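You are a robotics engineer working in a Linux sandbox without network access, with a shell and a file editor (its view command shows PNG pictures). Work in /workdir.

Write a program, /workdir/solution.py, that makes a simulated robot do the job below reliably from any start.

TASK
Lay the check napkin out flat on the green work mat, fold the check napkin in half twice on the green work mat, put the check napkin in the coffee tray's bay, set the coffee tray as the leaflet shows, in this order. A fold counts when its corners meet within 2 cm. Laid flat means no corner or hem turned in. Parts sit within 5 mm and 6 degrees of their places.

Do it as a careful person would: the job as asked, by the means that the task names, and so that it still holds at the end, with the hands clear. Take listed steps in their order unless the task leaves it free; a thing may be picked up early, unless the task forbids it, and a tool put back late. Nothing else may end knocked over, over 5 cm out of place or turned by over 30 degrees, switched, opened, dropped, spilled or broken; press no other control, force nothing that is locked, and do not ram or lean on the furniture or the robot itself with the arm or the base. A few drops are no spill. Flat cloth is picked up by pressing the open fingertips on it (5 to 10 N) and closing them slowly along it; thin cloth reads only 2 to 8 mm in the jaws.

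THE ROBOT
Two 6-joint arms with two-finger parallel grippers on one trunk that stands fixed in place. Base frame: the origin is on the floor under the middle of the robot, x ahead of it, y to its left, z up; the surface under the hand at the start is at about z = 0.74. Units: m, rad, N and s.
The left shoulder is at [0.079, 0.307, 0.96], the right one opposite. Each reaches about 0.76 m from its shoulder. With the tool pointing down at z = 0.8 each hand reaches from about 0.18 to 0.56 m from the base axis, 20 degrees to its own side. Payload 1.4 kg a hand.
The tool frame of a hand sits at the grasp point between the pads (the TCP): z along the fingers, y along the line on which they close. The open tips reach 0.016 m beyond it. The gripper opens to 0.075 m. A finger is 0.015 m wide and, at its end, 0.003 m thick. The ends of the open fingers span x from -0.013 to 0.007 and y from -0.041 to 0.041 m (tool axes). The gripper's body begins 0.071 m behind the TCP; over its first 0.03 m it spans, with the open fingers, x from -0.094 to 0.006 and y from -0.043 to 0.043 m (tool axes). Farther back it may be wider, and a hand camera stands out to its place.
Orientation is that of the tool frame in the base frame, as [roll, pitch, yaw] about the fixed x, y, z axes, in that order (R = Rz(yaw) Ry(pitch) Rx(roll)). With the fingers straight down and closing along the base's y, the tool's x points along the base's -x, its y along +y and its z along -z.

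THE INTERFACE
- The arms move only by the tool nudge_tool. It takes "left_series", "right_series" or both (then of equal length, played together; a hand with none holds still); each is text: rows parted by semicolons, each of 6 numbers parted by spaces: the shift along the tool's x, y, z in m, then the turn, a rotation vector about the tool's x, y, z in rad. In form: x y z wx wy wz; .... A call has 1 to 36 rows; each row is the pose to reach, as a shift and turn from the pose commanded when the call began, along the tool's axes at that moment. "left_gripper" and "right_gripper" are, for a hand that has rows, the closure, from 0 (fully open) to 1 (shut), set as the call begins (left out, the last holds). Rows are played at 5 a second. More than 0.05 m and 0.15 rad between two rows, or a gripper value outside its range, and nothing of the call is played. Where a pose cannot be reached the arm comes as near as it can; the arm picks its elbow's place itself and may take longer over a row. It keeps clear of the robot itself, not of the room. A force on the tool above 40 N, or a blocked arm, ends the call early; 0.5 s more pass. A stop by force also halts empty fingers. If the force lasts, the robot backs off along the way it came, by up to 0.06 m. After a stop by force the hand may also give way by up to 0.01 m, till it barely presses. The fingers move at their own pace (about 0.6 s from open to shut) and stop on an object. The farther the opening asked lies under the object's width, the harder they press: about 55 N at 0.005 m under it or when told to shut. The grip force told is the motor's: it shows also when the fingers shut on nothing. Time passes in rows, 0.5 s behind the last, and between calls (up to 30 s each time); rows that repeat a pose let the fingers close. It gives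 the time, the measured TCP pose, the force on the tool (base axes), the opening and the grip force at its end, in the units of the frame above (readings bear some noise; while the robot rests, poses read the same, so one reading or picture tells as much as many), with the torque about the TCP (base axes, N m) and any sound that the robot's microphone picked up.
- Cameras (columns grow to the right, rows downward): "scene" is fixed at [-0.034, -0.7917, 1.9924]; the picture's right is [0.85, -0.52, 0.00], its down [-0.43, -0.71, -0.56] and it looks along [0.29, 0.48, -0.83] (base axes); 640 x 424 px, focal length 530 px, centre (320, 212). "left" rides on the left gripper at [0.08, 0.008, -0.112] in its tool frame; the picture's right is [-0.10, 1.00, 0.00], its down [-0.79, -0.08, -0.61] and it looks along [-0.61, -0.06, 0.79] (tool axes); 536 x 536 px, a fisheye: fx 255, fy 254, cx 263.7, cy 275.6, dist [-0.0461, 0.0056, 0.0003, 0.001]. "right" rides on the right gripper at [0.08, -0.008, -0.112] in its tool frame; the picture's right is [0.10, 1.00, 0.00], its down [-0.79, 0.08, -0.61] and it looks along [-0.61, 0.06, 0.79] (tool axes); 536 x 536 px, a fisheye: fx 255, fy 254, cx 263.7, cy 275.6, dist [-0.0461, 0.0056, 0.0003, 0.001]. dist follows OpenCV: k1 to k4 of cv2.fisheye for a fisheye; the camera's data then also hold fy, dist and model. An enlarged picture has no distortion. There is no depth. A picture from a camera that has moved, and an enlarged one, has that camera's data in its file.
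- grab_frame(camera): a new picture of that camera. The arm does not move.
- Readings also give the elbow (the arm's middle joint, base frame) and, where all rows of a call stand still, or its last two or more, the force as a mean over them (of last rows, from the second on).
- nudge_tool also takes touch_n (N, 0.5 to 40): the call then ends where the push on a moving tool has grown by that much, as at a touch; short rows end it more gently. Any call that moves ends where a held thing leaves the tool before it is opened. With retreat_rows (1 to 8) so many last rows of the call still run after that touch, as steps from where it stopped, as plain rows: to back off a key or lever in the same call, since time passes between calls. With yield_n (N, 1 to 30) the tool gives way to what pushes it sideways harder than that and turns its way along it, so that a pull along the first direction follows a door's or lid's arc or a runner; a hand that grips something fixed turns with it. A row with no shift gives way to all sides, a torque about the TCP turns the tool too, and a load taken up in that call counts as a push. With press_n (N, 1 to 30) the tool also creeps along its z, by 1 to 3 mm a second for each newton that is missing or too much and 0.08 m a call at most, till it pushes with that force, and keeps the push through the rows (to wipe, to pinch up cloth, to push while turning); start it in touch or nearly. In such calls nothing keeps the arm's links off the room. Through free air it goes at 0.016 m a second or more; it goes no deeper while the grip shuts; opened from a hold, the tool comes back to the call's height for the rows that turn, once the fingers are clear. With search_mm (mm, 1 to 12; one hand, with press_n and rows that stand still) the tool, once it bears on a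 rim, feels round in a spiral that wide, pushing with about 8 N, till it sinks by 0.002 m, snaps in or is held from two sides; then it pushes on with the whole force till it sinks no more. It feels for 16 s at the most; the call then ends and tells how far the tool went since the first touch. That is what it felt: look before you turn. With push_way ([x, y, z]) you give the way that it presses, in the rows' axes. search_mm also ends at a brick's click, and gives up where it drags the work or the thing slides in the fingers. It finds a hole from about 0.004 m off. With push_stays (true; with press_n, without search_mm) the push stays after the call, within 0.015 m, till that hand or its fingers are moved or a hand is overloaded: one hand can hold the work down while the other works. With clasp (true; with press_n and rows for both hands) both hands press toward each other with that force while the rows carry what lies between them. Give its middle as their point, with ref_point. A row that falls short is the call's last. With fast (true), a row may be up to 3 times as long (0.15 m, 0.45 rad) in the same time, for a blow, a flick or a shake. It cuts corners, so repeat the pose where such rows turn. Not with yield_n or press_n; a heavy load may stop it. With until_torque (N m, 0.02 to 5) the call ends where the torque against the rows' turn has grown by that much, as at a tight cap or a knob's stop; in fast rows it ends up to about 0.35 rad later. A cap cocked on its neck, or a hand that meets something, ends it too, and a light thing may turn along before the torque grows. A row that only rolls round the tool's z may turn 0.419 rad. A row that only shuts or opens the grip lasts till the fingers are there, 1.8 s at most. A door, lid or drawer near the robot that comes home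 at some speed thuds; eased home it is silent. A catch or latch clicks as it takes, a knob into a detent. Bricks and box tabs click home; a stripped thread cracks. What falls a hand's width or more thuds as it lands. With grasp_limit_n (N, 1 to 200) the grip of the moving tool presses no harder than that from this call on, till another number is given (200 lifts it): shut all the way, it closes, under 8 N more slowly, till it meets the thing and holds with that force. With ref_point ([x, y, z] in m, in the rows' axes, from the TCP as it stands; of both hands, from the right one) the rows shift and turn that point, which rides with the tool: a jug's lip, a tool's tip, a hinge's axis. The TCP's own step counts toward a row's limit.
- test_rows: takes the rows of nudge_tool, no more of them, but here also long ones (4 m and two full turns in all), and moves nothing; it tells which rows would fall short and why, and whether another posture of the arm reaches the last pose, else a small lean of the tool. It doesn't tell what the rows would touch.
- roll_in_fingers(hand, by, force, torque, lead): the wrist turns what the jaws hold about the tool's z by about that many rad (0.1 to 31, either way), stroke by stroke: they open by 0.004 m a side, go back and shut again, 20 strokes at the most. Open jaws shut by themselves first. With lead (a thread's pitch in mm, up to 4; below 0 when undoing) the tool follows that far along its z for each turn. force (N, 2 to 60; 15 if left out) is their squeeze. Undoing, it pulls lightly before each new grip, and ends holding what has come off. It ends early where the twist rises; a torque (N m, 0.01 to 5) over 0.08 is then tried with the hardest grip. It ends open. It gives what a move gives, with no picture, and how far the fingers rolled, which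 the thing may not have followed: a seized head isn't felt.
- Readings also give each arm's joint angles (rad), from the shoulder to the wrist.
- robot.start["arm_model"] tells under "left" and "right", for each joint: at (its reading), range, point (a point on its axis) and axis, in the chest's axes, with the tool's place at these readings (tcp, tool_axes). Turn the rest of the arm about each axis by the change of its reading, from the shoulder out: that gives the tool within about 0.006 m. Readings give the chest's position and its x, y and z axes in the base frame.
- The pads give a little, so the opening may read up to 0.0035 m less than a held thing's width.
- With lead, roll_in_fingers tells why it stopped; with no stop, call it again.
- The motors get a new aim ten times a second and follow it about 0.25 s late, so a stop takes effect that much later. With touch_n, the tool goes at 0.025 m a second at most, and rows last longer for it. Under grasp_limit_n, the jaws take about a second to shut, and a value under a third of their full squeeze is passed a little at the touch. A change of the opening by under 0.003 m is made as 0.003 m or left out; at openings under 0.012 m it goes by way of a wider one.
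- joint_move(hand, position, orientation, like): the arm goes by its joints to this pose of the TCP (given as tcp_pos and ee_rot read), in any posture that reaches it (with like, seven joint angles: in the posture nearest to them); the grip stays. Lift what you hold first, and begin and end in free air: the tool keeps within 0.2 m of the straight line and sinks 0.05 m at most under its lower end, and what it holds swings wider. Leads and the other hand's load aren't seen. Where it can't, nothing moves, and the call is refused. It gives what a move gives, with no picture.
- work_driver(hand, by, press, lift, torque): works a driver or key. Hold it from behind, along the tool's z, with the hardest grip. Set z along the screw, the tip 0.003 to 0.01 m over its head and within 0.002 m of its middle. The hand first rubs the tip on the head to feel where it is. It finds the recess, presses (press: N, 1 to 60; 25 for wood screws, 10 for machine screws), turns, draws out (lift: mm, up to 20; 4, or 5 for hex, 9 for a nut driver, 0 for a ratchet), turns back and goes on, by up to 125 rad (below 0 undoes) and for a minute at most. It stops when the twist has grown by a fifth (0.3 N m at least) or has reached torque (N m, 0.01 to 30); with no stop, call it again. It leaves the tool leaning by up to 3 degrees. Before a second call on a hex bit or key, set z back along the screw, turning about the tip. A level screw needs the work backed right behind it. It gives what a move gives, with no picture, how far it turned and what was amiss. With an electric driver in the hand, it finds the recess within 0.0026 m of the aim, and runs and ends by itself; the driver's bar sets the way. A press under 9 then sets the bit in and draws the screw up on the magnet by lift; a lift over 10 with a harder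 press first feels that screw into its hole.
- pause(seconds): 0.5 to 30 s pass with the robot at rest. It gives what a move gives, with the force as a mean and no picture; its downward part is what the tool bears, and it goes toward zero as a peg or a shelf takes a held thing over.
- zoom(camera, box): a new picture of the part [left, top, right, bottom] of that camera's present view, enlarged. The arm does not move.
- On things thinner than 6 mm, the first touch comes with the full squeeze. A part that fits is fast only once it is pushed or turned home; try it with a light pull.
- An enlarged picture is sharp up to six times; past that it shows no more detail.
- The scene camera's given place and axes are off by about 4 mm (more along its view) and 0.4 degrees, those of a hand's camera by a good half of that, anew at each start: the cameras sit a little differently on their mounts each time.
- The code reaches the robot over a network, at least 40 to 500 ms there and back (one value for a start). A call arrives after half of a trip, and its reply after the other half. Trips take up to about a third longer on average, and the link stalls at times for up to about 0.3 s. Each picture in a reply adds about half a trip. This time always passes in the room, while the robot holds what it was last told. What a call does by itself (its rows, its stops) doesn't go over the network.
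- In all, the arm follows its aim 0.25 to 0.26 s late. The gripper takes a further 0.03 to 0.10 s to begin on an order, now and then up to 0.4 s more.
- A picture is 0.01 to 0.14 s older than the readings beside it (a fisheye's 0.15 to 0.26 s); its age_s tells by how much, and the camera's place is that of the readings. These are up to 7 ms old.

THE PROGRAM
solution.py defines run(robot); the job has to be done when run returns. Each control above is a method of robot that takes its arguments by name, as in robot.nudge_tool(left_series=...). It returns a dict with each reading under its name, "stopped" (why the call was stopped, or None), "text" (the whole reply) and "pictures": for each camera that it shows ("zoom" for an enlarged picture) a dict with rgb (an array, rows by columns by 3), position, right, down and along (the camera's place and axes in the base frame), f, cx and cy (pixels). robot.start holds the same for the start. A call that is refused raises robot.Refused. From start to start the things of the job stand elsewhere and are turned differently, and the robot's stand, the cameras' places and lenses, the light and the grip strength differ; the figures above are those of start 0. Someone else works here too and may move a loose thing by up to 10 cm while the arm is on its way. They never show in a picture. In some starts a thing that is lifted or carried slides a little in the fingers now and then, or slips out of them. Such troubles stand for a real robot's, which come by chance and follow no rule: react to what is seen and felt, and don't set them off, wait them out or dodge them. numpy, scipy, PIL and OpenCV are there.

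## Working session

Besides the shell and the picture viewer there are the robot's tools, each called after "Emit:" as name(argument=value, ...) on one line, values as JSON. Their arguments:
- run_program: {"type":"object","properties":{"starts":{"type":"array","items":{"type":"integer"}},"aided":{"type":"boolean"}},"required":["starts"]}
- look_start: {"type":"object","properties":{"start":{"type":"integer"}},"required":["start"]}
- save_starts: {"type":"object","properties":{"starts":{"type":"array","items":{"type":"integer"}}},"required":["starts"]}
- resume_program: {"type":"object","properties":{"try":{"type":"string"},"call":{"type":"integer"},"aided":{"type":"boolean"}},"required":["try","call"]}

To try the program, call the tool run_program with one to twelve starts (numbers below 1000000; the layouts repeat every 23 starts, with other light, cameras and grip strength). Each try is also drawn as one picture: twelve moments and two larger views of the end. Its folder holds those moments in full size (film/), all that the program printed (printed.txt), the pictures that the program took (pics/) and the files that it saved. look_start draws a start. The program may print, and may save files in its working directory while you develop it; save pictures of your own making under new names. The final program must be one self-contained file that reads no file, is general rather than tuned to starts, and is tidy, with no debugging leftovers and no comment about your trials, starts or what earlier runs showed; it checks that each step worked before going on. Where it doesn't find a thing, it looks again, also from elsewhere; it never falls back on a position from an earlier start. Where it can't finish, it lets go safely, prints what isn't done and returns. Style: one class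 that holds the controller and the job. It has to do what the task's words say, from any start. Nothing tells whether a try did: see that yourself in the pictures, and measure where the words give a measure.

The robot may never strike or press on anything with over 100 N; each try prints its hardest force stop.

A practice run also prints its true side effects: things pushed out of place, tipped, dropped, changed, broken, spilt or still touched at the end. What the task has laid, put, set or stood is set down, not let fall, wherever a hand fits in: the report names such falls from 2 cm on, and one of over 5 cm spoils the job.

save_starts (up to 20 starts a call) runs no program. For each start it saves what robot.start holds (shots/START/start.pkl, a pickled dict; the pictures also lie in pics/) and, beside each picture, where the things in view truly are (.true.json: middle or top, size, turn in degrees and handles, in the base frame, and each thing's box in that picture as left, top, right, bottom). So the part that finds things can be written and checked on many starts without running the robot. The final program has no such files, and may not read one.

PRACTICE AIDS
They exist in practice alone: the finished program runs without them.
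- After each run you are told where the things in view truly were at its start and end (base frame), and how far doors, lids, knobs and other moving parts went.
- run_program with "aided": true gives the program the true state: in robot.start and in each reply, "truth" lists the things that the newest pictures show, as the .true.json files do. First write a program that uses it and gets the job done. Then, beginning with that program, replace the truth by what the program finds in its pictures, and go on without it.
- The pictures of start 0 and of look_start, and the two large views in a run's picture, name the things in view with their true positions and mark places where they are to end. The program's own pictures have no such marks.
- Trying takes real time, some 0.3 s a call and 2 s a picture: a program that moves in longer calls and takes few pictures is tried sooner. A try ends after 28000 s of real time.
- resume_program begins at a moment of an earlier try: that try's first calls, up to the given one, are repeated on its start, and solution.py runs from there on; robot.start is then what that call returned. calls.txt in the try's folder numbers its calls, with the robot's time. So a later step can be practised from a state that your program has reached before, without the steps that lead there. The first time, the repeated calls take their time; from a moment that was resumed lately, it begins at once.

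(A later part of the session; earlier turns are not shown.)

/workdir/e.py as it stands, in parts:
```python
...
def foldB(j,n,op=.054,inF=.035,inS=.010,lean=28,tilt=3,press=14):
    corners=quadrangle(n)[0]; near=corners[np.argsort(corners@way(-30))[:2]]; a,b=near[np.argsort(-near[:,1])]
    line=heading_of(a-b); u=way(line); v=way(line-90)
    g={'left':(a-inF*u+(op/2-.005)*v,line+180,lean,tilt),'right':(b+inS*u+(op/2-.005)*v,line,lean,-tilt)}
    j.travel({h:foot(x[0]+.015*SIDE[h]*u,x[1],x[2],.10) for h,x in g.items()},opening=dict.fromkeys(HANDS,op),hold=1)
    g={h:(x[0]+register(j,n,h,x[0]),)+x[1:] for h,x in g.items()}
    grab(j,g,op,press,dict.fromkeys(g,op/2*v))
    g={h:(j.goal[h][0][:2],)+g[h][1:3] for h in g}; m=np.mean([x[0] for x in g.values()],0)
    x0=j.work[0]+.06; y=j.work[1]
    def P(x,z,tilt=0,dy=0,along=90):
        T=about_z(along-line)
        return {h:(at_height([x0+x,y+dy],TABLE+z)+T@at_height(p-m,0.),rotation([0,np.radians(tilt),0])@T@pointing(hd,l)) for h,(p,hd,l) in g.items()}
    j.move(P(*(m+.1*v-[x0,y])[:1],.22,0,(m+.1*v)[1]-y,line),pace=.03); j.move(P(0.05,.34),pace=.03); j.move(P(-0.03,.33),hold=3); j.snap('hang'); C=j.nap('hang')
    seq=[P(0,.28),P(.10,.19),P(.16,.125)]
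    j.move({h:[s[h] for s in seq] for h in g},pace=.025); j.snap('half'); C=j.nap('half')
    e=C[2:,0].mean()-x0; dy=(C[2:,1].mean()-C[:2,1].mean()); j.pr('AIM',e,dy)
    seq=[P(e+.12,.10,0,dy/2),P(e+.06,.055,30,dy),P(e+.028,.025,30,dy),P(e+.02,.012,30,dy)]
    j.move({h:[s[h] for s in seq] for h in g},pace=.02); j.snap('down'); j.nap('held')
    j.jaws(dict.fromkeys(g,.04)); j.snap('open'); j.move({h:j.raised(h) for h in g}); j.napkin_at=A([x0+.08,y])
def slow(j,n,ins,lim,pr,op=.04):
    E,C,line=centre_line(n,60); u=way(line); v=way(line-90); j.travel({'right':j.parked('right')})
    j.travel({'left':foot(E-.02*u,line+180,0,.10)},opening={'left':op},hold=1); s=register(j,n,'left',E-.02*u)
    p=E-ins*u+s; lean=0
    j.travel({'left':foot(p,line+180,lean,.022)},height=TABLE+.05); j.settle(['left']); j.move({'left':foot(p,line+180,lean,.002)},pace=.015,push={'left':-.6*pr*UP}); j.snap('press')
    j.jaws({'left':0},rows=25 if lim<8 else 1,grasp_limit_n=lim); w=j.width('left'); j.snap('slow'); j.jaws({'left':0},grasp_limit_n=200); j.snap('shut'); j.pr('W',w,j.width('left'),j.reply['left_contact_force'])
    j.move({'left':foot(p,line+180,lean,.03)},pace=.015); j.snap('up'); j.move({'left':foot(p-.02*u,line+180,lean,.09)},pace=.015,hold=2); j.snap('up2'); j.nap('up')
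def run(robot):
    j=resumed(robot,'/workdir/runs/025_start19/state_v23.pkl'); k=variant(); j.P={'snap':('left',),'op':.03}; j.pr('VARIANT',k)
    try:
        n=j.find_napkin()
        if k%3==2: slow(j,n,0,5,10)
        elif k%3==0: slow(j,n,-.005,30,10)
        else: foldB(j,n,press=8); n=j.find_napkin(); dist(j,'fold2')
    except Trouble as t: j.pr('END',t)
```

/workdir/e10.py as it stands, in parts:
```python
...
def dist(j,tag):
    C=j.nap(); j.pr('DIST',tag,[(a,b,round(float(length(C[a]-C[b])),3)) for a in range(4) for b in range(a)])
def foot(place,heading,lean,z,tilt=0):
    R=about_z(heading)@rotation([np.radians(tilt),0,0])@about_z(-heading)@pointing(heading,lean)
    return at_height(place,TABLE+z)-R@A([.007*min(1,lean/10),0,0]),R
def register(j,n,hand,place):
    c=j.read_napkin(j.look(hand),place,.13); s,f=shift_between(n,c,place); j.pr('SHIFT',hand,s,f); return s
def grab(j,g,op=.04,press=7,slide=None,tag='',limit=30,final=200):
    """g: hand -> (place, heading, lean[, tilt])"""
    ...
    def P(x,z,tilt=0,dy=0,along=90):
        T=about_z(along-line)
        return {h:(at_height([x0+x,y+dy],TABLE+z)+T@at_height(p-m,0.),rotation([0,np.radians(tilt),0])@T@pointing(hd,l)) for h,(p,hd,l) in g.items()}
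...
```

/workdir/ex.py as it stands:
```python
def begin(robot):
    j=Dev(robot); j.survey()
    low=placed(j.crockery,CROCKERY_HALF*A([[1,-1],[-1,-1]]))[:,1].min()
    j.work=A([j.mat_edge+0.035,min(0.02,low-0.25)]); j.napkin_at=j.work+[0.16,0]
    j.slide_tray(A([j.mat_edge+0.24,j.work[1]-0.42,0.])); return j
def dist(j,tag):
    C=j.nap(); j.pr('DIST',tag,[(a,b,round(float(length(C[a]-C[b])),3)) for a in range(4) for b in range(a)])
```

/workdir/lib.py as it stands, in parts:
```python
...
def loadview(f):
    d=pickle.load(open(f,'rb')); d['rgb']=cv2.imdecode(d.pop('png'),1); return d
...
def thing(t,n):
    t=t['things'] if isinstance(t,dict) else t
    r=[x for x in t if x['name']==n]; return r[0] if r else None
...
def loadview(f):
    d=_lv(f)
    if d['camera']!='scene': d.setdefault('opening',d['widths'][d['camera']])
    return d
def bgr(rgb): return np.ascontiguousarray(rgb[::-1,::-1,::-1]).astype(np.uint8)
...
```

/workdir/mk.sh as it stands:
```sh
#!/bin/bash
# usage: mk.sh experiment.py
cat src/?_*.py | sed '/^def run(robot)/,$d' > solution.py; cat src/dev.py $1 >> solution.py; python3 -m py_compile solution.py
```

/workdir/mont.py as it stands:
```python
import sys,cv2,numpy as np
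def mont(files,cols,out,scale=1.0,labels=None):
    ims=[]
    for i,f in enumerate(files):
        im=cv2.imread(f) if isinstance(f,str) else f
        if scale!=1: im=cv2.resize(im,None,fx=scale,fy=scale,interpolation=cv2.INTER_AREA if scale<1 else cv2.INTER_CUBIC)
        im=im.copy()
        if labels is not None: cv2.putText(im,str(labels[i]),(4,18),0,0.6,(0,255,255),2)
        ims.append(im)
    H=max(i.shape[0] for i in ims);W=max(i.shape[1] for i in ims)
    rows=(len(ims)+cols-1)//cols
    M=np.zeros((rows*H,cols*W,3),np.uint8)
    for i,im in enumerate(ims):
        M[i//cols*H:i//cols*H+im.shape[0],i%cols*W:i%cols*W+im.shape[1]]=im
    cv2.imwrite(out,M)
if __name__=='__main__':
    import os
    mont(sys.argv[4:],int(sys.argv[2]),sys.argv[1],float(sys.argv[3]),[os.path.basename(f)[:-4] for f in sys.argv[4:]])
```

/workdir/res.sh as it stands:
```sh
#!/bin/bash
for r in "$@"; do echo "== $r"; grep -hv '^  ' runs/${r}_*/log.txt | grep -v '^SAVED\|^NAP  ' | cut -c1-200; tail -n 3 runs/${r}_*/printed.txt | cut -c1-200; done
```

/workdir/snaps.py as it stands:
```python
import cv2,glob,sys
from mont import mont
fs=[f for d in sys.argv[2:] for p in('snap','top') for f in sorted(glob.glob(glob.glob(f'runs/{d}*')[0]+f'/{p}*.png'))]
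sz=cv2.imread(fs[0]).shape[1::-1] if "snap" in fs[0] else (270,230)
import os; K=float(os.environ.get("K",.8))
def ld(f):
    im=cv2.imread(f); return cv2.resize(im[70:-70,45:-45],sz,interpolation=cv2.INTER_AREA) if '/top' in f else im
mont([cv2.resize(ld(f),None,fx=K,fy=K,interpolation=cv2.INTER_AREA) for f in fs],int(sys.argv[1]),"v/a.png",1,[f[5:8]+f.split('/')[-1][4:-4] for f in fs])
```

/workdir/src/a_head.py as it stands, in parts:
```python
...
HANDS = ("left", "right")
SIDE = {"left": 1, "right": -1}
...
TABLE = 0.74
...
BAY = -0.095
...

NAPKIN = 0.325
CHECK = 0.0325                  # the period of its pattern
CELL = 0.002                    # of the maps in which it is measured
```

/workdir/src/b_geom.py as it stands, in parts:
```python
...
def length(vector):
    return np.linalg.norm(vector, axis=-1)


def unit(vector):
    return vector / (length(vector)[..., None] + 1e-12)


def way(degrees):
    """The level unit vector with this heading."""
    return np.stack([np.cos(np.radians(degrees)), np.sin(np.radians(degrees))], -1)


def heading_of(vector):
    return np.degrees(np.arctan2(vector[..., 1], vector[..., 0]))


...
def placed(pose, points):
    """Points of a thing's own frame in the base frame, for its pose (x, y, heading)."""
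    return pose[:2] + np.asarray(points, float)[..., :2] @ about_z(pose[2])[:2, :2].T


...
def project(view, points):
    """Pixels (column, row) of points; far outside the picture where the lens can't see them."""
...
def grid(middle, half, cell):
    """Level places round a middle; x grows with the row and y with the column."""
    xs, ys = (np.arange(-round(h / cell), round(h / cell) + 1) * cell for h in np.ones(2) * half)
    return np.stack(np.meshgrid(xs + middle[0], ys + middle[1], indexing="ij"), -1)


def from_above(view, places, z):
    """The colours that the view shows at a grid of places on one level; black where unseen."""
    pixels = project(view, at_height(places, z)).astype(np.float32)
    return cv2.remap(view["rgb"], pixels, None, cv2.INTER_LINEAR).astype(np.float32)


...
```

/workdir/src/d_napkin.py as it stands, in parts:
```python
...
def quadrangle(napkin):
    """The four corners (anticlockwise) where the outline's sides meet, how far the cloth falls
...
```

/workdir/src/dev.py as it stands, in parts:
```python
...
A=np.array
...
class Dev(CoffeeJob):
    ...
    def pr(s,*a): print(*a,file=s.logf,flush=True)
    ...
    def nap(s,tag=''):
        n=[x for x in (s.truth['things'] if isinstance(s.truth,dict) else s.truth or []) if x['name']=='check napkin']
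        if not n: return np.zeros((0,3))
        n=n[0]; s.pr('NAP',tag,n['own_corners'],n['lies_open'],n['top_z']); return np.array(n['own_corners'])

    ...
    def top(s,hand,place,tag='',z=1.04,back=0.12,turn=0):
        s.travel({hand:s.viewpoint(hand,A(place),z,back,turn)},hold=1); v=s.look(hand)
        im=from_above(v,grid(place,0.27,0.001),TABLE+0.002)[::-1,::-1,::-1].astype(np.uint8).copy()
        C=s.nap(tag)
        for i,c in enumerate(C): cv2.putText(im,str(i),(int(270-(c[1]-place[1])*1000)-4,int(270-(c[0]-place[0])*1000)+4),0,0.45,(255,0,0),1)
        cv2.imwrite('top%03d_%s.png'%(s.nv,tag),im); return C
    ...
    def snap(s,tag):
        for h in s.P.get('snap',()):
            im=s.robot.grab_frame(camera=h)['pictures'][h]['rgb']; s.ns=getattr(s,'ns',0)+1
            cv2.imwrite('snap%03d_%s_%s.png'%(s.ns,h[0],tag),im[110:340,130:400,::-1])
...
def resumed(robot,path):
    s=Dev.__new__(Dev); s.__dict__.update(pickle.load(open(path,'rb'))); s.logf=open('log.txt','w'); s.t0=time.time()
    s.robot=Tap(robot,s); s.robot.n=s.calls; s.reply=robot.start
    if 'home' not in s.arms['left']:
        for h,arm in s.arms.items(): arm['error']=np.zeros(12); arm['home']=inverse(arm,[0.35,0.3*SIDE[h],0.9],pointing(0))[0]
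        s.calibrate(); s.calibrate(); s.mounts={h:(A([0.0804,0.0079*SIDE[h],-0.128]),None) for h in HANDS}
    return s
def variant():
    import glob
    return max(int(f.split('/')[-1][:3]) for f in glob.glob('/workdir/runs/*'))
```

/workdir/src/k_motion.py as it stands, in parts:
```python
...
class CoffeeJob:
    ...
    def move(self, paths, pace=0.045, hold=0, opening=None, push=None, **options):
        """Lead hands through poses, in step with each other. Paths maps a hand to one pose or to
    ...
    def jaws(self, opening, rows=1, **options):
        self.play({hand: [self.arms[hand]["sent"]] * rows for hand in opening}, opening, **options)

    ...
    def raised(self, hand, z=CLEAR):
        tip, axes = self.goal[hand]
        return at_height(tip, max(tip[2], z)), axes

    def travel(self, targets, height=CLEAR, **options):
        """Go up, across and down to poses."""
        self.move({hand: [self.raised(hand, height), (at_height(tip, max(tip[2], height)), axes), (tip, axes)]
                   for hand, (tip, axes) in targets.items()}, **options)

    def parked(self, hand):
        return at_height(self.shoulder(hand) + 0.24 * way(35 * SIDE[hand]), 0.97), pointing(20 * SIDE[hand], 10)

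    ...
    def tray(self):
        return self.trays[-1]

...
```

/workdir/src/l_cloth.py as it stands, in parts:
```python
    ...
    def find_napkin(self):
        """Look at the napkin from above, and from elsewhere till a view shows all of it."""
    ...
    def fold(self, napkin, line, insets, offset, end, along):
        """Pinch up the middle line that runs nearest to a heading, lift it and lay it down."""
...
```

View /workdir/v/a.png

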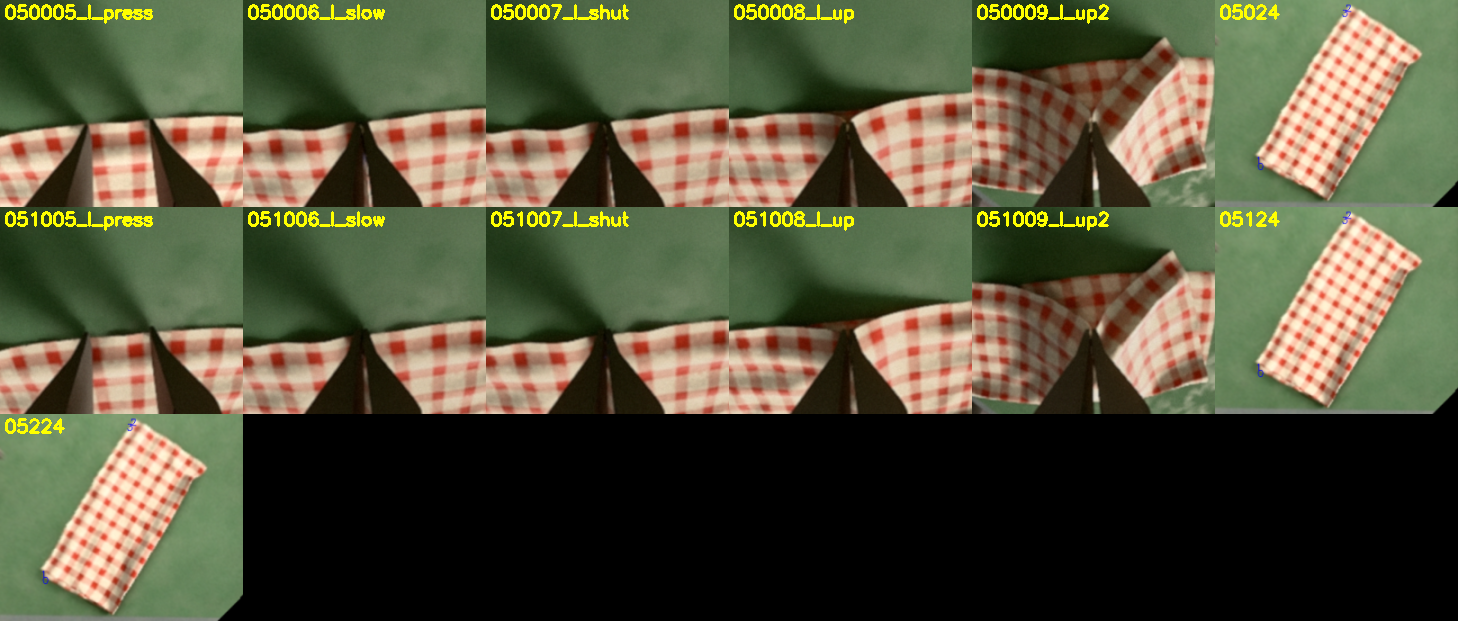

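```bash
cd /workdir
python3 - <<'E'
s=open('e.py').read()
i=s.index('def slow(')
s=s[:i]+'''def run(robot):
    j=resumed(robot,'/workdir/runs/025_start19/state_v23.pkl'); k=variant(); j.P={'snap':HANDS,'op':.03}; j.pr('VARIANT',k)
    try:
        n=j.find_napkin()
        foldB(j,n,press=9,lean=35,inF=.028,inS=.008); n=j.find_napkin(); dist(j,'fold2')
    except Trouble as t: j.pr('END',t)
'''
s=s.replace("j.travel({h:foot(x[0]+.015*SIDE[h]*u,x[1],x[2],.10) for h,x in g.items()}","j.travel({h:foot(x[0]+.015*SIDE[h]*u,x[1],x[2],.06) for h,x in g.items()}")
open('e.py','w').write(s)
E
cat ex.py ex2.py e.py > e10.py; ./mk.sh e10.py
```

```text
(no output)
```

Emit:
resume_program(try="025_start19", call=127, aided=true)

```text
start 19: the program ran to its end; ended at 277 s after 55 calls; force stops 0; side effects: none; picture: runs/053_start19/film.png
truly, at the start (base frame, m): check napkin middle [0.481, 0.035, 0.763], its own corners [[0.52, 0.163, 0.743], [0.489, 0.046, 0.74], [0.372, -0.06, 0.741], [0.527, 0.026, 0.751]], 20% lying open; coffee tray's bay top [0.449, -0.318, 0.746], turned -87.0 degrees; coffee tray middle [0.544, -0.313, 0.75], turned -87.0 degrees; blue coffee beaker middle [0.341, 0.409, 0.771], turned -86.0 degrees; blue coffee beaker middle [0.431, 0.329, 0.771], turned -86.0 degrees; cream pourer middle [0.516, 0.335, 0.778], turned -86.0 degrees; small tumbler middle [0.511, 0.42, 0.782], turned -86.0 degrees; small tumbler middle [0.601, 0.34, 0.782], turned -86.0 degrees; yellow sugar pot middle [0.426, 0.414, 0.77], turned -86.0 degrees; sugar pot lid middle [0.347, 0.324, 0.759], turned -86.0 degrees; crockery tray middle [0.471, 0.375, 0.746], turned -86.0 degrees
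truly, at the end (base frame, m): check napkin middle [0.394, -0.022, 0.752], its own corners [[0.433, -0.001, 0.762], [0.326, 0.066, 0.741], [0.33, 0.047, 0.741], [0.324, -0.006, 0.741]], 23% lying open; green work mat top [0.52, 0.05, 0.74], turned 0.0 degrees; coffee tray middle [0.498, -0.394, 0.75], turned -89.0 degrees; blue coffee beaker middle [0.341, 0.409, 0.771], turned -86.0 degrees; blue coffee beaker middle [0.431, 0.329, 0.771], turned -86.0 degrees; cream pourer middle [0.516, 0.335, 0.778], turned -86.0 degrees; small tumbler middle [0.511, 0.42, 0.782], turned -86.0 degrees; small tumbler middle [0.601, 0.34, 0.782], turned -86.0 degrees; yellow sugar pot middle [0.426, 0.414, 0.77], turned -86.0 degrees; sugar pot lid middle [0.347, 0.324, 0.759], turned -86.0 degrees; crockery tray middle [0.471, 0.375, 0.746], turned -86.0 degrees
```

```bash
cd /workdir && ./res.sh 053; K=0.9 python3 snaps.py 6 053
```

```text
== 053
VARIANT 53
NAP look [[0.339, 0.161, 0.743], [0.352, 0.165, 0.744], [0.641, -0.006, 0.741], [0.632, 0.001, 0.741]] 0.5 0.756
SHIFT left [-0.012 -0.006] 0.97553813
SHIFT right [0.002 0.01 ] 0.9786039
W  [0.006, 0.0028]
NAP hang [[0.274, 0.003, 0.987], [0.309, 0.087, 1.064], [0.308, 0.04, 0.755], [0.309, -0.001, 0.752]] 0.09 1.086
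NAP half [[0.457, -0.005, 0.78], [0.501, 0.086, 0.858], [0.328, 0.043, 0.741], [0.325, -0.006, 0.741]] 0.3 0.878
AIM -0.030999999999999972 -0.021999999999999995
NAP held [[0.427, 0.0, 0.764], [0.33, 0.059, 0.746], [0.325, 0.046, 0.741], [0.325, -0.006, 0.741]] 0.22 0.789
NAP look [[0.433, -0.001, 0.762], [0.326, 0.066, 0.741], [0.33, 0.047, 0.741], [0.324, -0.006, 0.741]] 0.23 0.783
DIST fold2 [(1, 0, 0.128), (2, 0, 0.116), (2, 1, 0.019), (3, 0, 0.111), (3, 1, 0.072), (3, 2, 0.053)]
```

View /workdir/v/a.png

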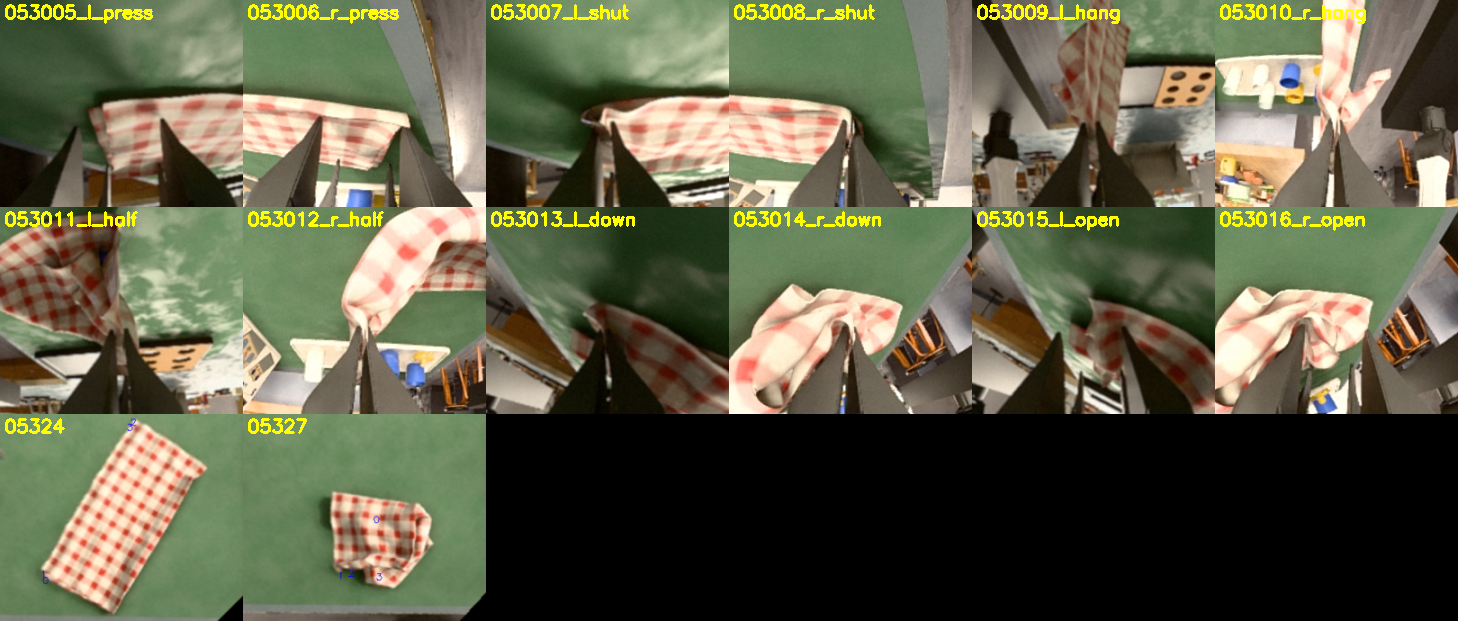

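```bash
cd /workdir
cat > e.py <<'E'
def direct(j,n,fromF=.065,op=.054,final=200,endtilt=0,sweep=True,lift=.85):
    h='left'; corners=quadrangle(n)[0]; i=np.argsort(-corners[:,1]); near=corners[i[:2]]; far=corners[i[2:]]
    F,S=near[np.argsort(-near[:,0])]; F2,S2=far[np.argsort(-far[:,0])]
    u=unit(F-S); v=unit(F2+S2-F-S); line=heading_of(v)+90; e=F-fromF*u; e2=F2-fromF*unit(F2-S2); L=length(e2-e)
    p=e+(op/2-.005)*v; j.travel({'right':j.parked('right'),h:foot(p,line,0,.07)},opening={h:op},hold=1); s=register(j,n,h,p)
    grab(j,{h:(p+s,line,0,-2)},op,7,{h:op/2*v},final=final)
    r=L/2-(op-.005); m=(e+e2)/2
    path=[foot(m-r*np.cos(a)*v+s*(1-a/np.pi),line,0,.012+lift*r*np.sin(a)**1.3,endtilt*a/np.pi) for a in np.radians([15,35,60,90,120,145,165,180])]
    j.move({h:path[:4]},pace=.02); j.snap('top'); j.nap('top'); j.move({h:path[4:]},pace=.02); j.snap('down'); j.nap('down')
    j.jaws({h:.05}); j.snap('open'); j.nap('open')
    if sweep: j.move({h:foot(e2+.04*v,line,0,.013)},pace=.015); j.snap('swept')
    j.move({h:j.raised(h)}); j.napkin_at=m+.08*v
def run(robot):
    j=resumed(robot,'/workdir/runs/021_start19/state_v19.pkl'); k=variant(); j.P={'op':.02}; j.pr('VARIANT',k)
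    try:
        n=j.find_napkin(); j.fold(n,90,(.016,.016),0.,A([j.work[0]+.0,j.work[1]+.03]),90); n=j.find_napkin(); dist(j,'fold1'); j.P['snap']=('left',)
        direct(j,n); n=j.find_napkin(); dist(j,'fold2')
    except Trouble as t: j.pr('END',t)
E
cat ex.py ex2.py e.py > e10.py; ./mk.sh e10.py
```

```text
(no output)
```

Emit:
resume_program(try="021_start19", call=96, aided=true)

```text
start 19: the program ran to its end; ended at 268 s after 80 calls; force stops 0; side effects: none; picture: runs/054_start19/film.png
truly, at the start (base frame, m): check napkin middle [0.481, 0.035, 0.763], its own corners [[0.52, 0.163, 0.743], [0.489, 0.046, 0.74], [0.372, -0.06, 0.741], [0.527, 0.026, 0.751]], 20% lying open; coffee tray's bay top [0.449, -0.318, 0.746], turned -87.0 degrees; coffee tray middle [0.544, -0.313, 0.75], turned -87.0 degrees; blue coffee beaker middle [0.341, 0.409, 0.771], turned -86.0 degrees; blue coffee beaker middle [0.431, 0.329, 0.771], turned -86.0 degrees; cream pourer middle [0.516, 0.335, 0.778], turned -86.0 degrees; small tumbler middle [0.511, 0.42, 0.782], turned -86.0 degrees; small tumbler middle [0.601, 0.34, 0.782], turned -86.0 degrees; yellow sugar pot middle [0.426, 0.414, 0.77], turned -86.0 degrees; sugar pot lid middle [0.347, 0.324, 0.759], turned -86.0 degrees; crockery tray middle [0.471, 0.375, 0.746], turned -86.0 degrees
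truly, at the end (base frame, m): check napkin middle [0.361, -0.061, 0.744], its own corners [[0.42, -0.15, 0.75], [0.436, -0.151, 0.745], [0.426, -0.149, 0.741], [0.437, -0.134, 0.741]], 26% lying open; green work mat top [0.52, 0.05, 0.74], turned 0.0 degrees; coffee tray's bay top [0.403, -0.396, 0.746], turned -89.0 degrees; coffee tray middle [0.498, -0.394, 0.75], turned -89.0 degrees; blue coffee beaker middle [0.341, 0.409, 0.771], turned -86.0 degrees; blue coffee beaker middle [0.431, 0.329, 0.771], turned -86.0 degrees; cream pourer middle [0.516, 0.335, 0.778], turned -86.0 degrees; small tumbler middle [0.511, 0.42, 0.782], turned -86.0 degrees; small tumbler middle [0.601, 0.34, 0.782], turned -86.0 degrees; yellow sugar pot middle [0.426, 0.414, 0.77], turned -86.0 degrees; sugar pot lid middle [0.347, 0.324, 0.759], turned -86.0 degrees; crockery tray middle [0.471, 0.375, 0.746], turned -86.0 degrees
```

```bash
cd /workdir && ./res.sh 054; grep SAVED runs/054*/log.txt; K=1 python3 snaps.py 5 054
```

```text
== 054
VARIANT 54
NAP look [[0.294, 0.189, 0.741], [0.614, 0.176, 0.741], [0.608, -0.155, 0.741], [0.283, -0.142, 0.741]] 0.97 0.752
FOLD {'left': (array([0.4571, 0.1688]), np.float64(268.66687031347453), 10), 'right': (array([ 0.4501, -0.133 ]), np.float64(88.66687031347453), 10)}
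SHIFT left [-0.006 -0.006] 0.97209316
SHIFT right [0. 0.] 0.9864392
SPAN 0.29581791713098005 0.2974985518580449
NAP hang [[0.458, 0.183, 0.791], [0.458, 0.172, 0.787], [0.443, -0.164, 0.806], [0.437, -0.146, 0.791]] 0.08 0.954
NAP look [[0.439, 0.219, 0.745], [0.45, 0.207, 0.745], [0.43, -0.128, 0.741], [0.44, -0.113, 0.741]] 0.5 0.754
DIST fold1 [(1, 0, 0.016), (2, 0, 0.347), (2, 1, 0.336), (3, 0, 0.332), (3, 1, 0.32), (3, 2, 0.018)]
SHIFT left [-0.006 -0.006] 0.97797734
W  [0.0022]
NAP top [[0.415, 0.071, 0.868], [0.432, 0.072, 0.867], [0.431, -0.126, 0.741], [0.441, -0.111, 0.741]] 0.29 0.881
NAP down [[0.413, -0.048, 0.765], [0.43, -0.05, 0.76], [0.431, -0.127, 0.741], [0.441, -0.111, 0.741]] 0.25 0.778
NAP open [[0.423, -0.055, 0.745], [0.443, -0.07, 0.759], [0.431, -0.127, 0.741], [0.441, -0.111, 0.741]] 0.25 0.764
NAP look [[0.42, -0.15, 0.75], [0.436, -0.151, 0.745], [0.426, -0.149, 0.741], [0.437, -0.134, 0.741]] 0.26 0.758
DIST fold2 [(1, 0, 0.017), (2, 0, 0.011), (2, 1, 0.011), (3, 0, 0.025), (3, 1, 0.017), (3, 2, 0.019)]
SAVED v20 call 98 clock 164.2
SAVED v23 call 134 clock 214.6
SAVED v25 call 176 clock 267.4
```

View /workdir/v/a.png

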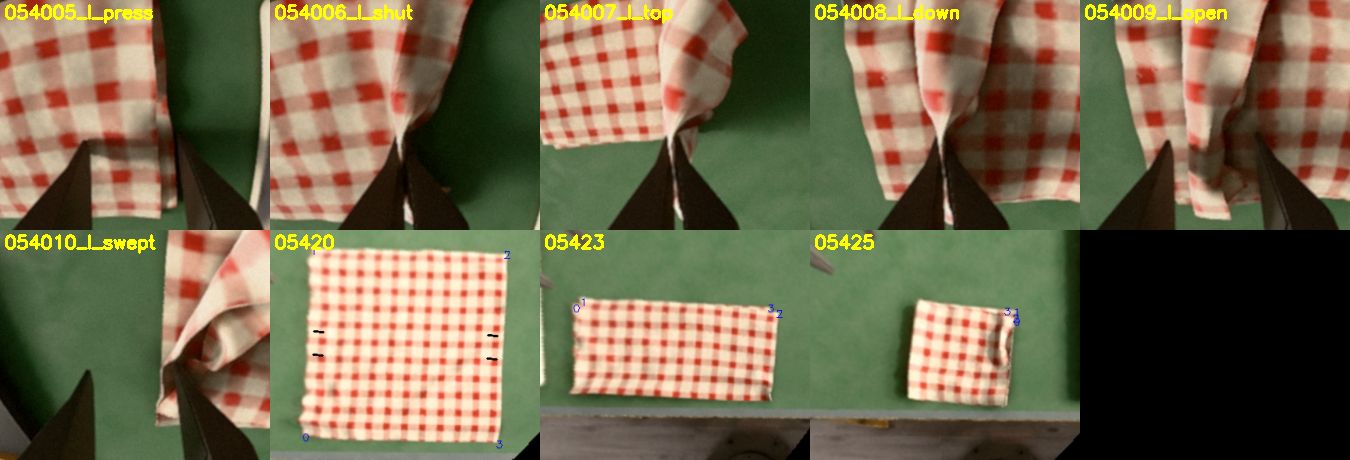

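```bash
cd /workdir
cp e.py e11.py
cat > t21.py <<'E'
from lib import *
v=loadview('runs/054_start19/view020.pkl'); P=grid((0.45,0.017),0.185,0.0005)
im=bgr(from_above(v,P,TABLE+.001)); C=A(thing(v['truth'],'check napkin')['own_corners'])
for i,c in enumerate(C): cv2.circle(im,(int((P[-1,-1,1]-c[1])/.0005),int((P[-1,-1,0]-c[0])/.0005)),3,(255,0,0),-1)
ims=[im]
for k in (21,22):
    v=loadview('runs/054_start19/view%03d.pkl'%k); tip,R=v['hand']; im=np.ascontiguousarray(v['rgb'][...,::-1]); x0,y0=190,180
    im=cv2.resize(im[y0:y0+92,x0:x0+150],None,fx=4,fy=4,interpolation=cv2.INTER_CUBIC)
    for s in(1,-1):
        for x in(.007,-.013):
            p=project(v,tip+R@A([x,s*v['opening']/2,0])); cv2.circle(im,(int((p[0]-x0+.5)*4),int((p[1]-y0+.5)*4)),2,(255,255,0),-1)
    ims.append(im)
cv2.imwrite('v/a.png',np.hstack([ims[0][:736],np.vstack(ims[1:])]))
E
python3 t21.py
```

```text
(no output)
```

View /workdir/v/a.png

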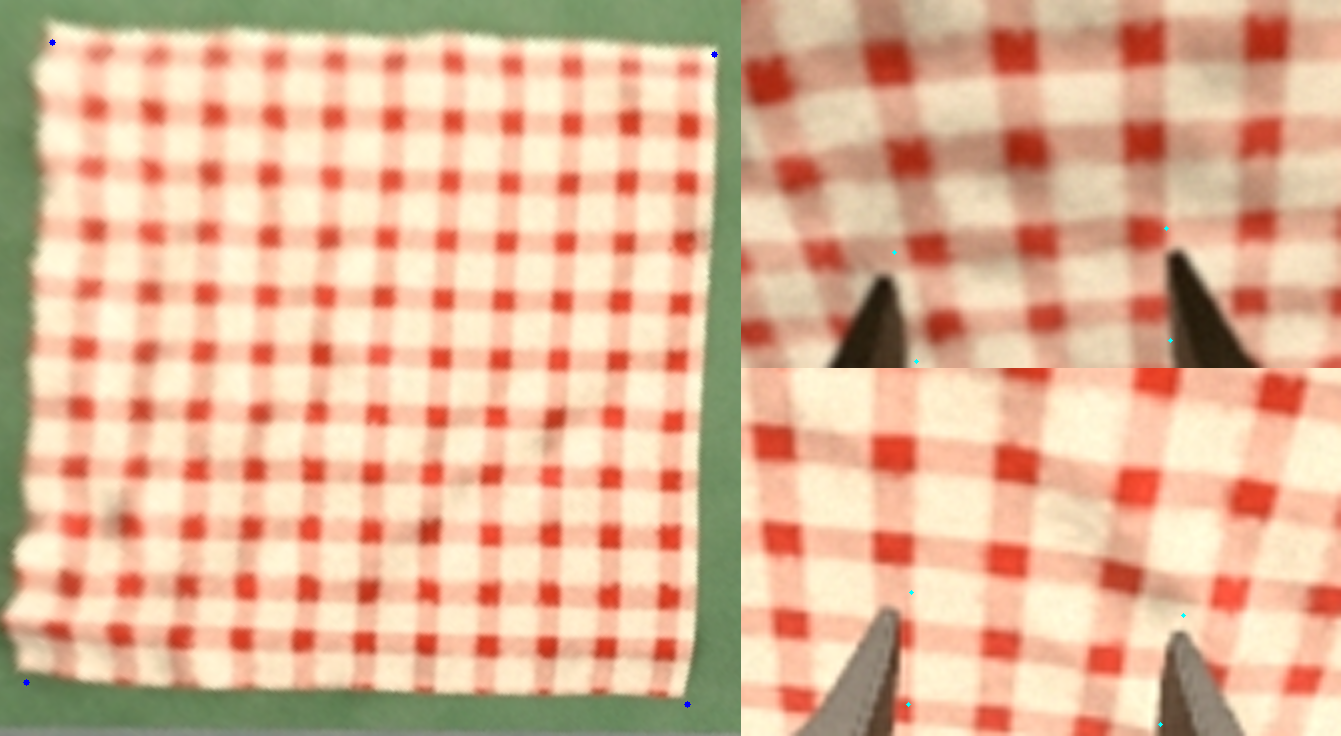

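```bash
cd /workdir && sed -i 's/^NAPKIN = 0.325/NAPKIN = 0.328/; s/^CHECK = 0.0325 /CHECK = 0.03   /' src/a_head.py
cat > ex3.py <<'E'
def ends(n):
    corners=quadrangle(n)[0]; i=np.argsort(corners[:,1]); a=corners[i[:2]]; b=corners[i[2:]]
    return *a[np.argsort(-a[:,0])],*b[np.argsort(-b[:,0])]
def direct(j,n,fromF=.07,op=.054,final=200,sweep=((0,.013),(.09,.013)),lift=.85,short=0.):
    h='right'; F,S,F2,S2=ends(n)
    u=unit(F-S); v=unit(F2+S2-F-S); line=heading_of(v)-90; e=F-fromF*u; e2=F2-fromF*unit(F2-S2); L=length(e2-e)
    p=e+(op/2-.005)*v; j.travel({'left':j.parked('left'),h:foot(p,line,0,.07)},opening={h:op},hold=1); s=register(j,n,h,p)
    grab(j,{h:(p+s,line,0,2)},op,7,{h:op/2*v},final=final)
    r=L/2-(op-.005); m=(e+e2)/2
    path=[foot(m-(r*np.cos(a)+short*a/np.pi)*v+s*(1-a/np.pi),line,0,.012+lift*r*np.sin(a)**1.3) for a in np.radians([15,35,60,90,120,145,165,180])]
    j.move({h:path},pace=.02); j.snap('down'); j.nap('down'); end=path[-1][0]
    j.jaws({h:.05}); j.snap('open'); j.nap('open')
    j.move({h:[foot(end[:2]+d*v,line,0,z) for d,z in sweep]},pace=.015); j.snap('swept')
    j.move({h:j.raised(h)}); j.napkin_at=m+.08*v
def carry(j,n,op=.054,z=.07,zrel=.02):
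    h='right'; E,C,F,S=ends(n); v=unit(F+S-E-C); line=heading_of(v)-90; e=(E+C)/2
    p=e+(op/2-.005)*v; j.travel({'left':j.parked('left'),h:foot(p,line,0,.07)},opening={h:op},hold=1); s=register(j,n,h,p)
    grab(j,{h:(p+s,line,0,4)},op,7,{h:op/2*v}); a=j.goal[h][0][:2]
    bay=placed(j.tray,[BAY,0]); w=way(j.tray[2]+90); end=bay-(.083-(op-.005))*w
    j.move({h:[foot(a,line,0,z),foot(bay+.16*w,j.tray[2],0,z)]},pace=.025); j.snap('rim'); j.nap('rim')
    j.move({h:[foot(end+.04*w,j.tray[2],0,z),foot(end,j.tray[2],0,.006+zrel)]},pace=.02); j.snap('in'); j.nap('in')
    j.jaws({h:.06}); j.snap('open'); j.move({h:j.raised(h)}); C=j.top(h,bay,'bay'); dist(j,'bay')
E
cat > e.py <<'E'
def run(robot):
    j=resumed(robot,'/workdir/runs/021_start19/state_v19.pkl'); k=variant(); j.P={'op':.02,'snap':HANDS}; j.pr('VARIANT',k)
    try:
        n=j.find_napkin(); j.fold(n,90,(.016,.016),0.,A([j.work[0]+.0,-.04]),90); n=j.find_napkin(); dist(j,'fold1'); j.P['snap']=('right',)
        direct(j,n,sweep=((0,.009),(.02,.01),(.05,.028),(.08,.02),(.095,.013))); n=j.find_napkin(); dist(j,'fold2')
        carry(j,n)
    except Trouble as t: j.pr('END',t)
E
cat ex.py ex2.py ex3.py e.py > e10.py; ./mk.sh e10.py
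```

```text
(no output)
```

Emit:
resume_program(try="021_start19", call=96, aided=true)

```text
start 19: the program ran to its end; ended at 292 s after 99 calls; force stops 0; side effects: none; picture: runs/055_start19/film.png
truly, at the start (base frame, m): check napkin middle [0.481, 0.035, 0.763], its own corners [[0.52, 0.163, 0.743], [0.489, 0.046, 0.74], [0.372, -0.06, 0.741], [0.527, 0.026, 0.751]], 20% lying open; coffee tray's bay top [0.449, -0.318, 0.746], turned -87.0 degrees; coffee tray middle [0.544, -0.313, 0.75], turned -87.0 degrees; blue coffee beaker middle [0.341, 0.409, 0.771], turned -86.0 degrees; blue coffee beaker middle [0.431, 0.329, 0.771], turned -86.0 degrees; cream pourer middle [0.516, 0.335, 0.778], turned -86.0 degrees; small tumbler middle [0.511, 0.42, 0.782], turned -86.0 degrees; small tumbler middle [0.601, 0.34, 0.782], turned -86.0 degrees; yellow sugar pot middle [0.426, 0.414, 0.77], turned -86.0 degrees; sugar pot lid middle [0.347, 0.324, 0.759], turned -86.0 degrees; crockery tray middle [0.471, 0.375, 0.746], turned -86.0 degrees
truly, at the end (base frame, m): check napkin middle [0.404, -0.382, 0.751], its own corners [[0.468, -0.287, 0.748], [0.482, -0.302, 0.747], [0.481, -0.295, 0.748], [0.486, -0.327, 0.756]], 26% lying open; green work mat top [0.52, 0.05, 0.74], turned 0.0 degrees; coffee tray's bay top [0.403, -0.396, 0.746], turned -89.0 degrees; coffee tray middle [0.498, -0.394, 0.75], turned -89.0 degrees; blue coffee beaker middle [0.341, 0.409, 0.771], turned -86.0 degrees; blue coffee beaker middle [0.431, 0.329, 0.771], turned -86.0 degrees; cream pourer middle [0.516, 0.335, 0.778], turned -86.0 degrees; small tumbler middle [0.511, 0.42, 0.782], turned -86.0 degrees; small tumbler middle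 [0.601, 0.34, 0.782], turned -86.0 degrees; yellow sugar pot middle [0.426, 0.414, 0.77], turned -86.0 degrees; sugar pot lid middle [0.347, 0.324, 0.759], turned -86.0 degrees; crockery tray middle [0.471, 0.375, 0.746], turned -86.0 degrees
```

```bash
cd /workdir && ./res.sh 055; grep SAVED runs/055*/log.txt; K=0.9 python3 snaps.py 6 055
```

```text
== 055
VARIANT 55
NAP look [[0.294, 0.189, 0.741], [0.614, 0.176, 0.741], [0.608, -0.155, 0.741], [0.283, -0.142, 0.741]] 0.97 0.752
FOLD {'left': (array([0.4571, 0.1688]), np.float64(268.6747305185455), 10), 'right': (array([ 0.4501, -0.133 ]), np.float64(88.67473051854552), 10)}
SHIFT left [-0.006 -0.006] 0.9721599
SHIFT right [0. 0.] 0.98641616
SPAN 0.2957226171158257 0.2971722861155656
NAP hang [[0.454, 0.185, 0.795], [0.454, 0.174, 0.791], [0.438, -0.161, 0.805], [0.437, -0.144, 0.79]] 0.09 0.957
NAP look [[0.436, 0.13, 0.744], [0.45, 0.117, 0.743], [0.43, -0.219, 0.741], [0.44, -0.202, 0.741]] 0.5 0.755
DIST fold1 [(1, 0, 0.019), (2, 0, 0.349), (2, 1, 0.337), (3, 0, 0.332), (3, 1, 0.319), (3, 2, 0.02)]
SHIFT right [ 0.002 -0.004] 0.981547
W  [0.0024]
NAP down [[0.439, 0.131, 0.744], [0.452, 0.117, 0.744], [0.421, 0.052, 0.748], [0.436, 0.056, 0.749]] 0.25 0.799
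NAP open [[0.439, 0.131, 0.745], [0.452, 0.117, 0.744], [0.432, 0.062, 0.766], [0.439, 0.064, 0.765]] 0.25 0.784
NAP look [[0.436, 0.144, 0.741], [0.45, 0.13, 0.741], [0.445, 0.146, 0.741], [0.448, 0.118, 0.759]] 0.25 0.778
DIST fold2 [(1, 0, 0.02), (2, 0, 0.009), (2, 1, 0.017), (3, 0, 0.034), (3, 1, 0.022), (3, 2, 0.033)]
SHIFT right [ 0.002 -0.004] 0.97804785
SLIP
W  [0.0024]
NAP rim [[0.469, -0.13, 0.741], [0.483, -0.144, 0.741], [0.478, -0.128, 0.741], [0.481, -0.159, 0.75]] 0.19 0.832
NAP in [[0.469, -0.287, 0.748], [0.482, -0.303, 0.747], [0.481, -0.296, 0.748], [0.486, -0.33, 0.757]] 0.23 0.789
NAP bay [[0.468, -0.287, 0.748], [0.482, -0.302, 0.747], [0.481, -0.295, 0.748], [0.486, -0.327, 0.756]] 0.26 0.774
DIST bay [(1, 0, 0.021), (2, 0, 0.015), (2, 1, 0.007), (3, 0, 0.045), (3, 1, 0.027), (3, 2, 0.033)]
SAVED v20 call 98 clock 164.2
SAVED v23 call 135 clock 210.9
SAVED v25 call 168 clock 255.6
```

View /workdir/v/a.png

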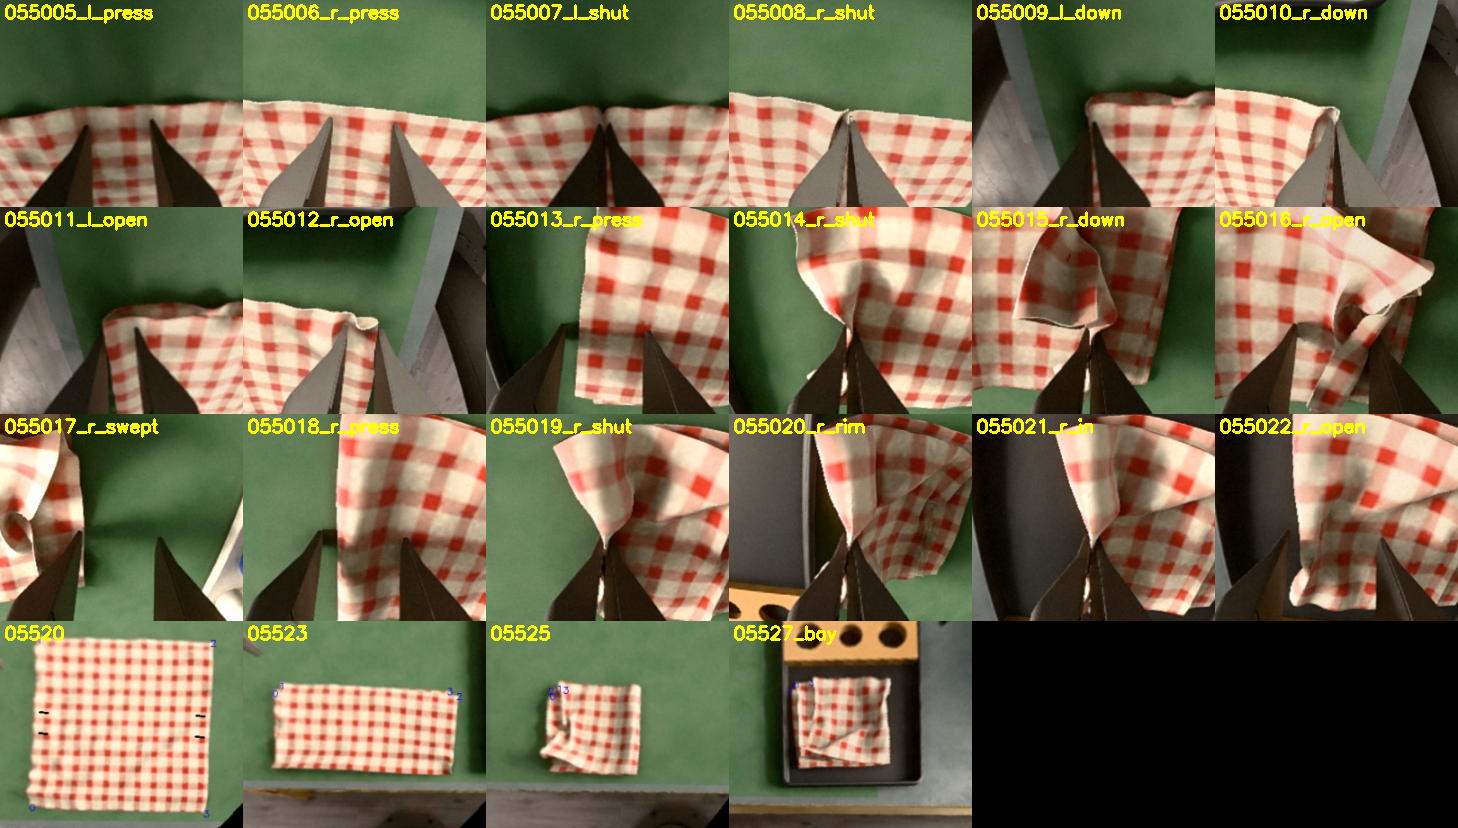

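```bash
cd /workdir
python3 - <<'E'
import cv2,numpy as np
f=lambda n:cv2.resize(cv2.imread('runs/055_start19/'+n)[85:200,35:235],None,fx=3,fy=3,interpolation=cv2.INTER_CUBIC)
cv2.imwrite('v/a.png',np.vstack([np.hstack([f('snap005_l_press.png'),f('snap006_r_press.png')]),np.hstack([f('snap007_l_shut.png'),f('snap008_r_shut.png')])]))
E
grep 'pinch<pinch\|<pinch' runs/055_start19/log.txt | cut -c1-140 | head -16
```

```text
  pinch<pinch c99 t 169.5 8 l [0.458 0.168 0.84 ] err [ 0. -0. -0.] F [-0.5, 0.5, 1.0] w 0.0398 0.0
  pinch<pinch c99 t 169.5 8 r [ 0.45  -0.133  0.841] err [ 0. -0.  1.] F [-0.1, 1.4, 0.9] w 0.0398 0.0
  pinch<pinch c109 t 178.4 24 l [0.451 0.162 0.766] err [ 0. -1.  1.] F [-0.6, 0.6, 1.0] w 0.0398 0.1
  pinch<pinch c109 t 178.4 24 r [ 0.45  -0.134  0.764] err [ 0. -1. -1.] F [-0.8, 0.1, 0.8] w 0.0398 0.1
  pinch<pinch c110 t 180.1 26 l [0.448 0.163 0.741] err [-3.  0. -2.] F [-0.5, 0.7, 8.5] w 0.0398 0.0
  pinch<pinch c110 t 180.1 26 r [ 0.448 -0.135  0.743] err [-2. -2. -0.] F [-0.3, -0.7, 8.5] w 0.0398 0.0
  jaws<pinch c113 t 184.1 38 l [0.448 0.163 0.741] err [-3.  1. -2.] F [-0.2, 1.2, 8.9] w 0.002 30.1
  jaws<pinch c113 t 184.1 38 r [ 0.448 -0.135  0.742] err [-2. -2. -1.] F [-0.6, 0.2, 9.1] w 0.002 30.6
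  jaws<pinch c114 t 185.1 41 l [0.448 0.163 0.741] err [-3.  1. -2.] F [-0.9, 0.1, 9.6] w 0.0016 58.9
  jaws<pinch c114 t 185.1 41 r [ 0.448 -0.135  0.742] err [-2. -2. -1.] F [-0.4, -0.3, 10.0] w 0.0018 59.1
  pinch<pinch c117 t 186.9 48 l [0.443 0.164 0.744] err [-8.  2. -8.] F [0.2, 0.1, -1.7] w 0.0018 59.1
  pinch<pinch c117 t 186.9 48 r [ 0.444 -0.137  0.744] err [-6. -4. -8.] F [-0.3, 0.3, -0.2] w 0.0018 59.2
```

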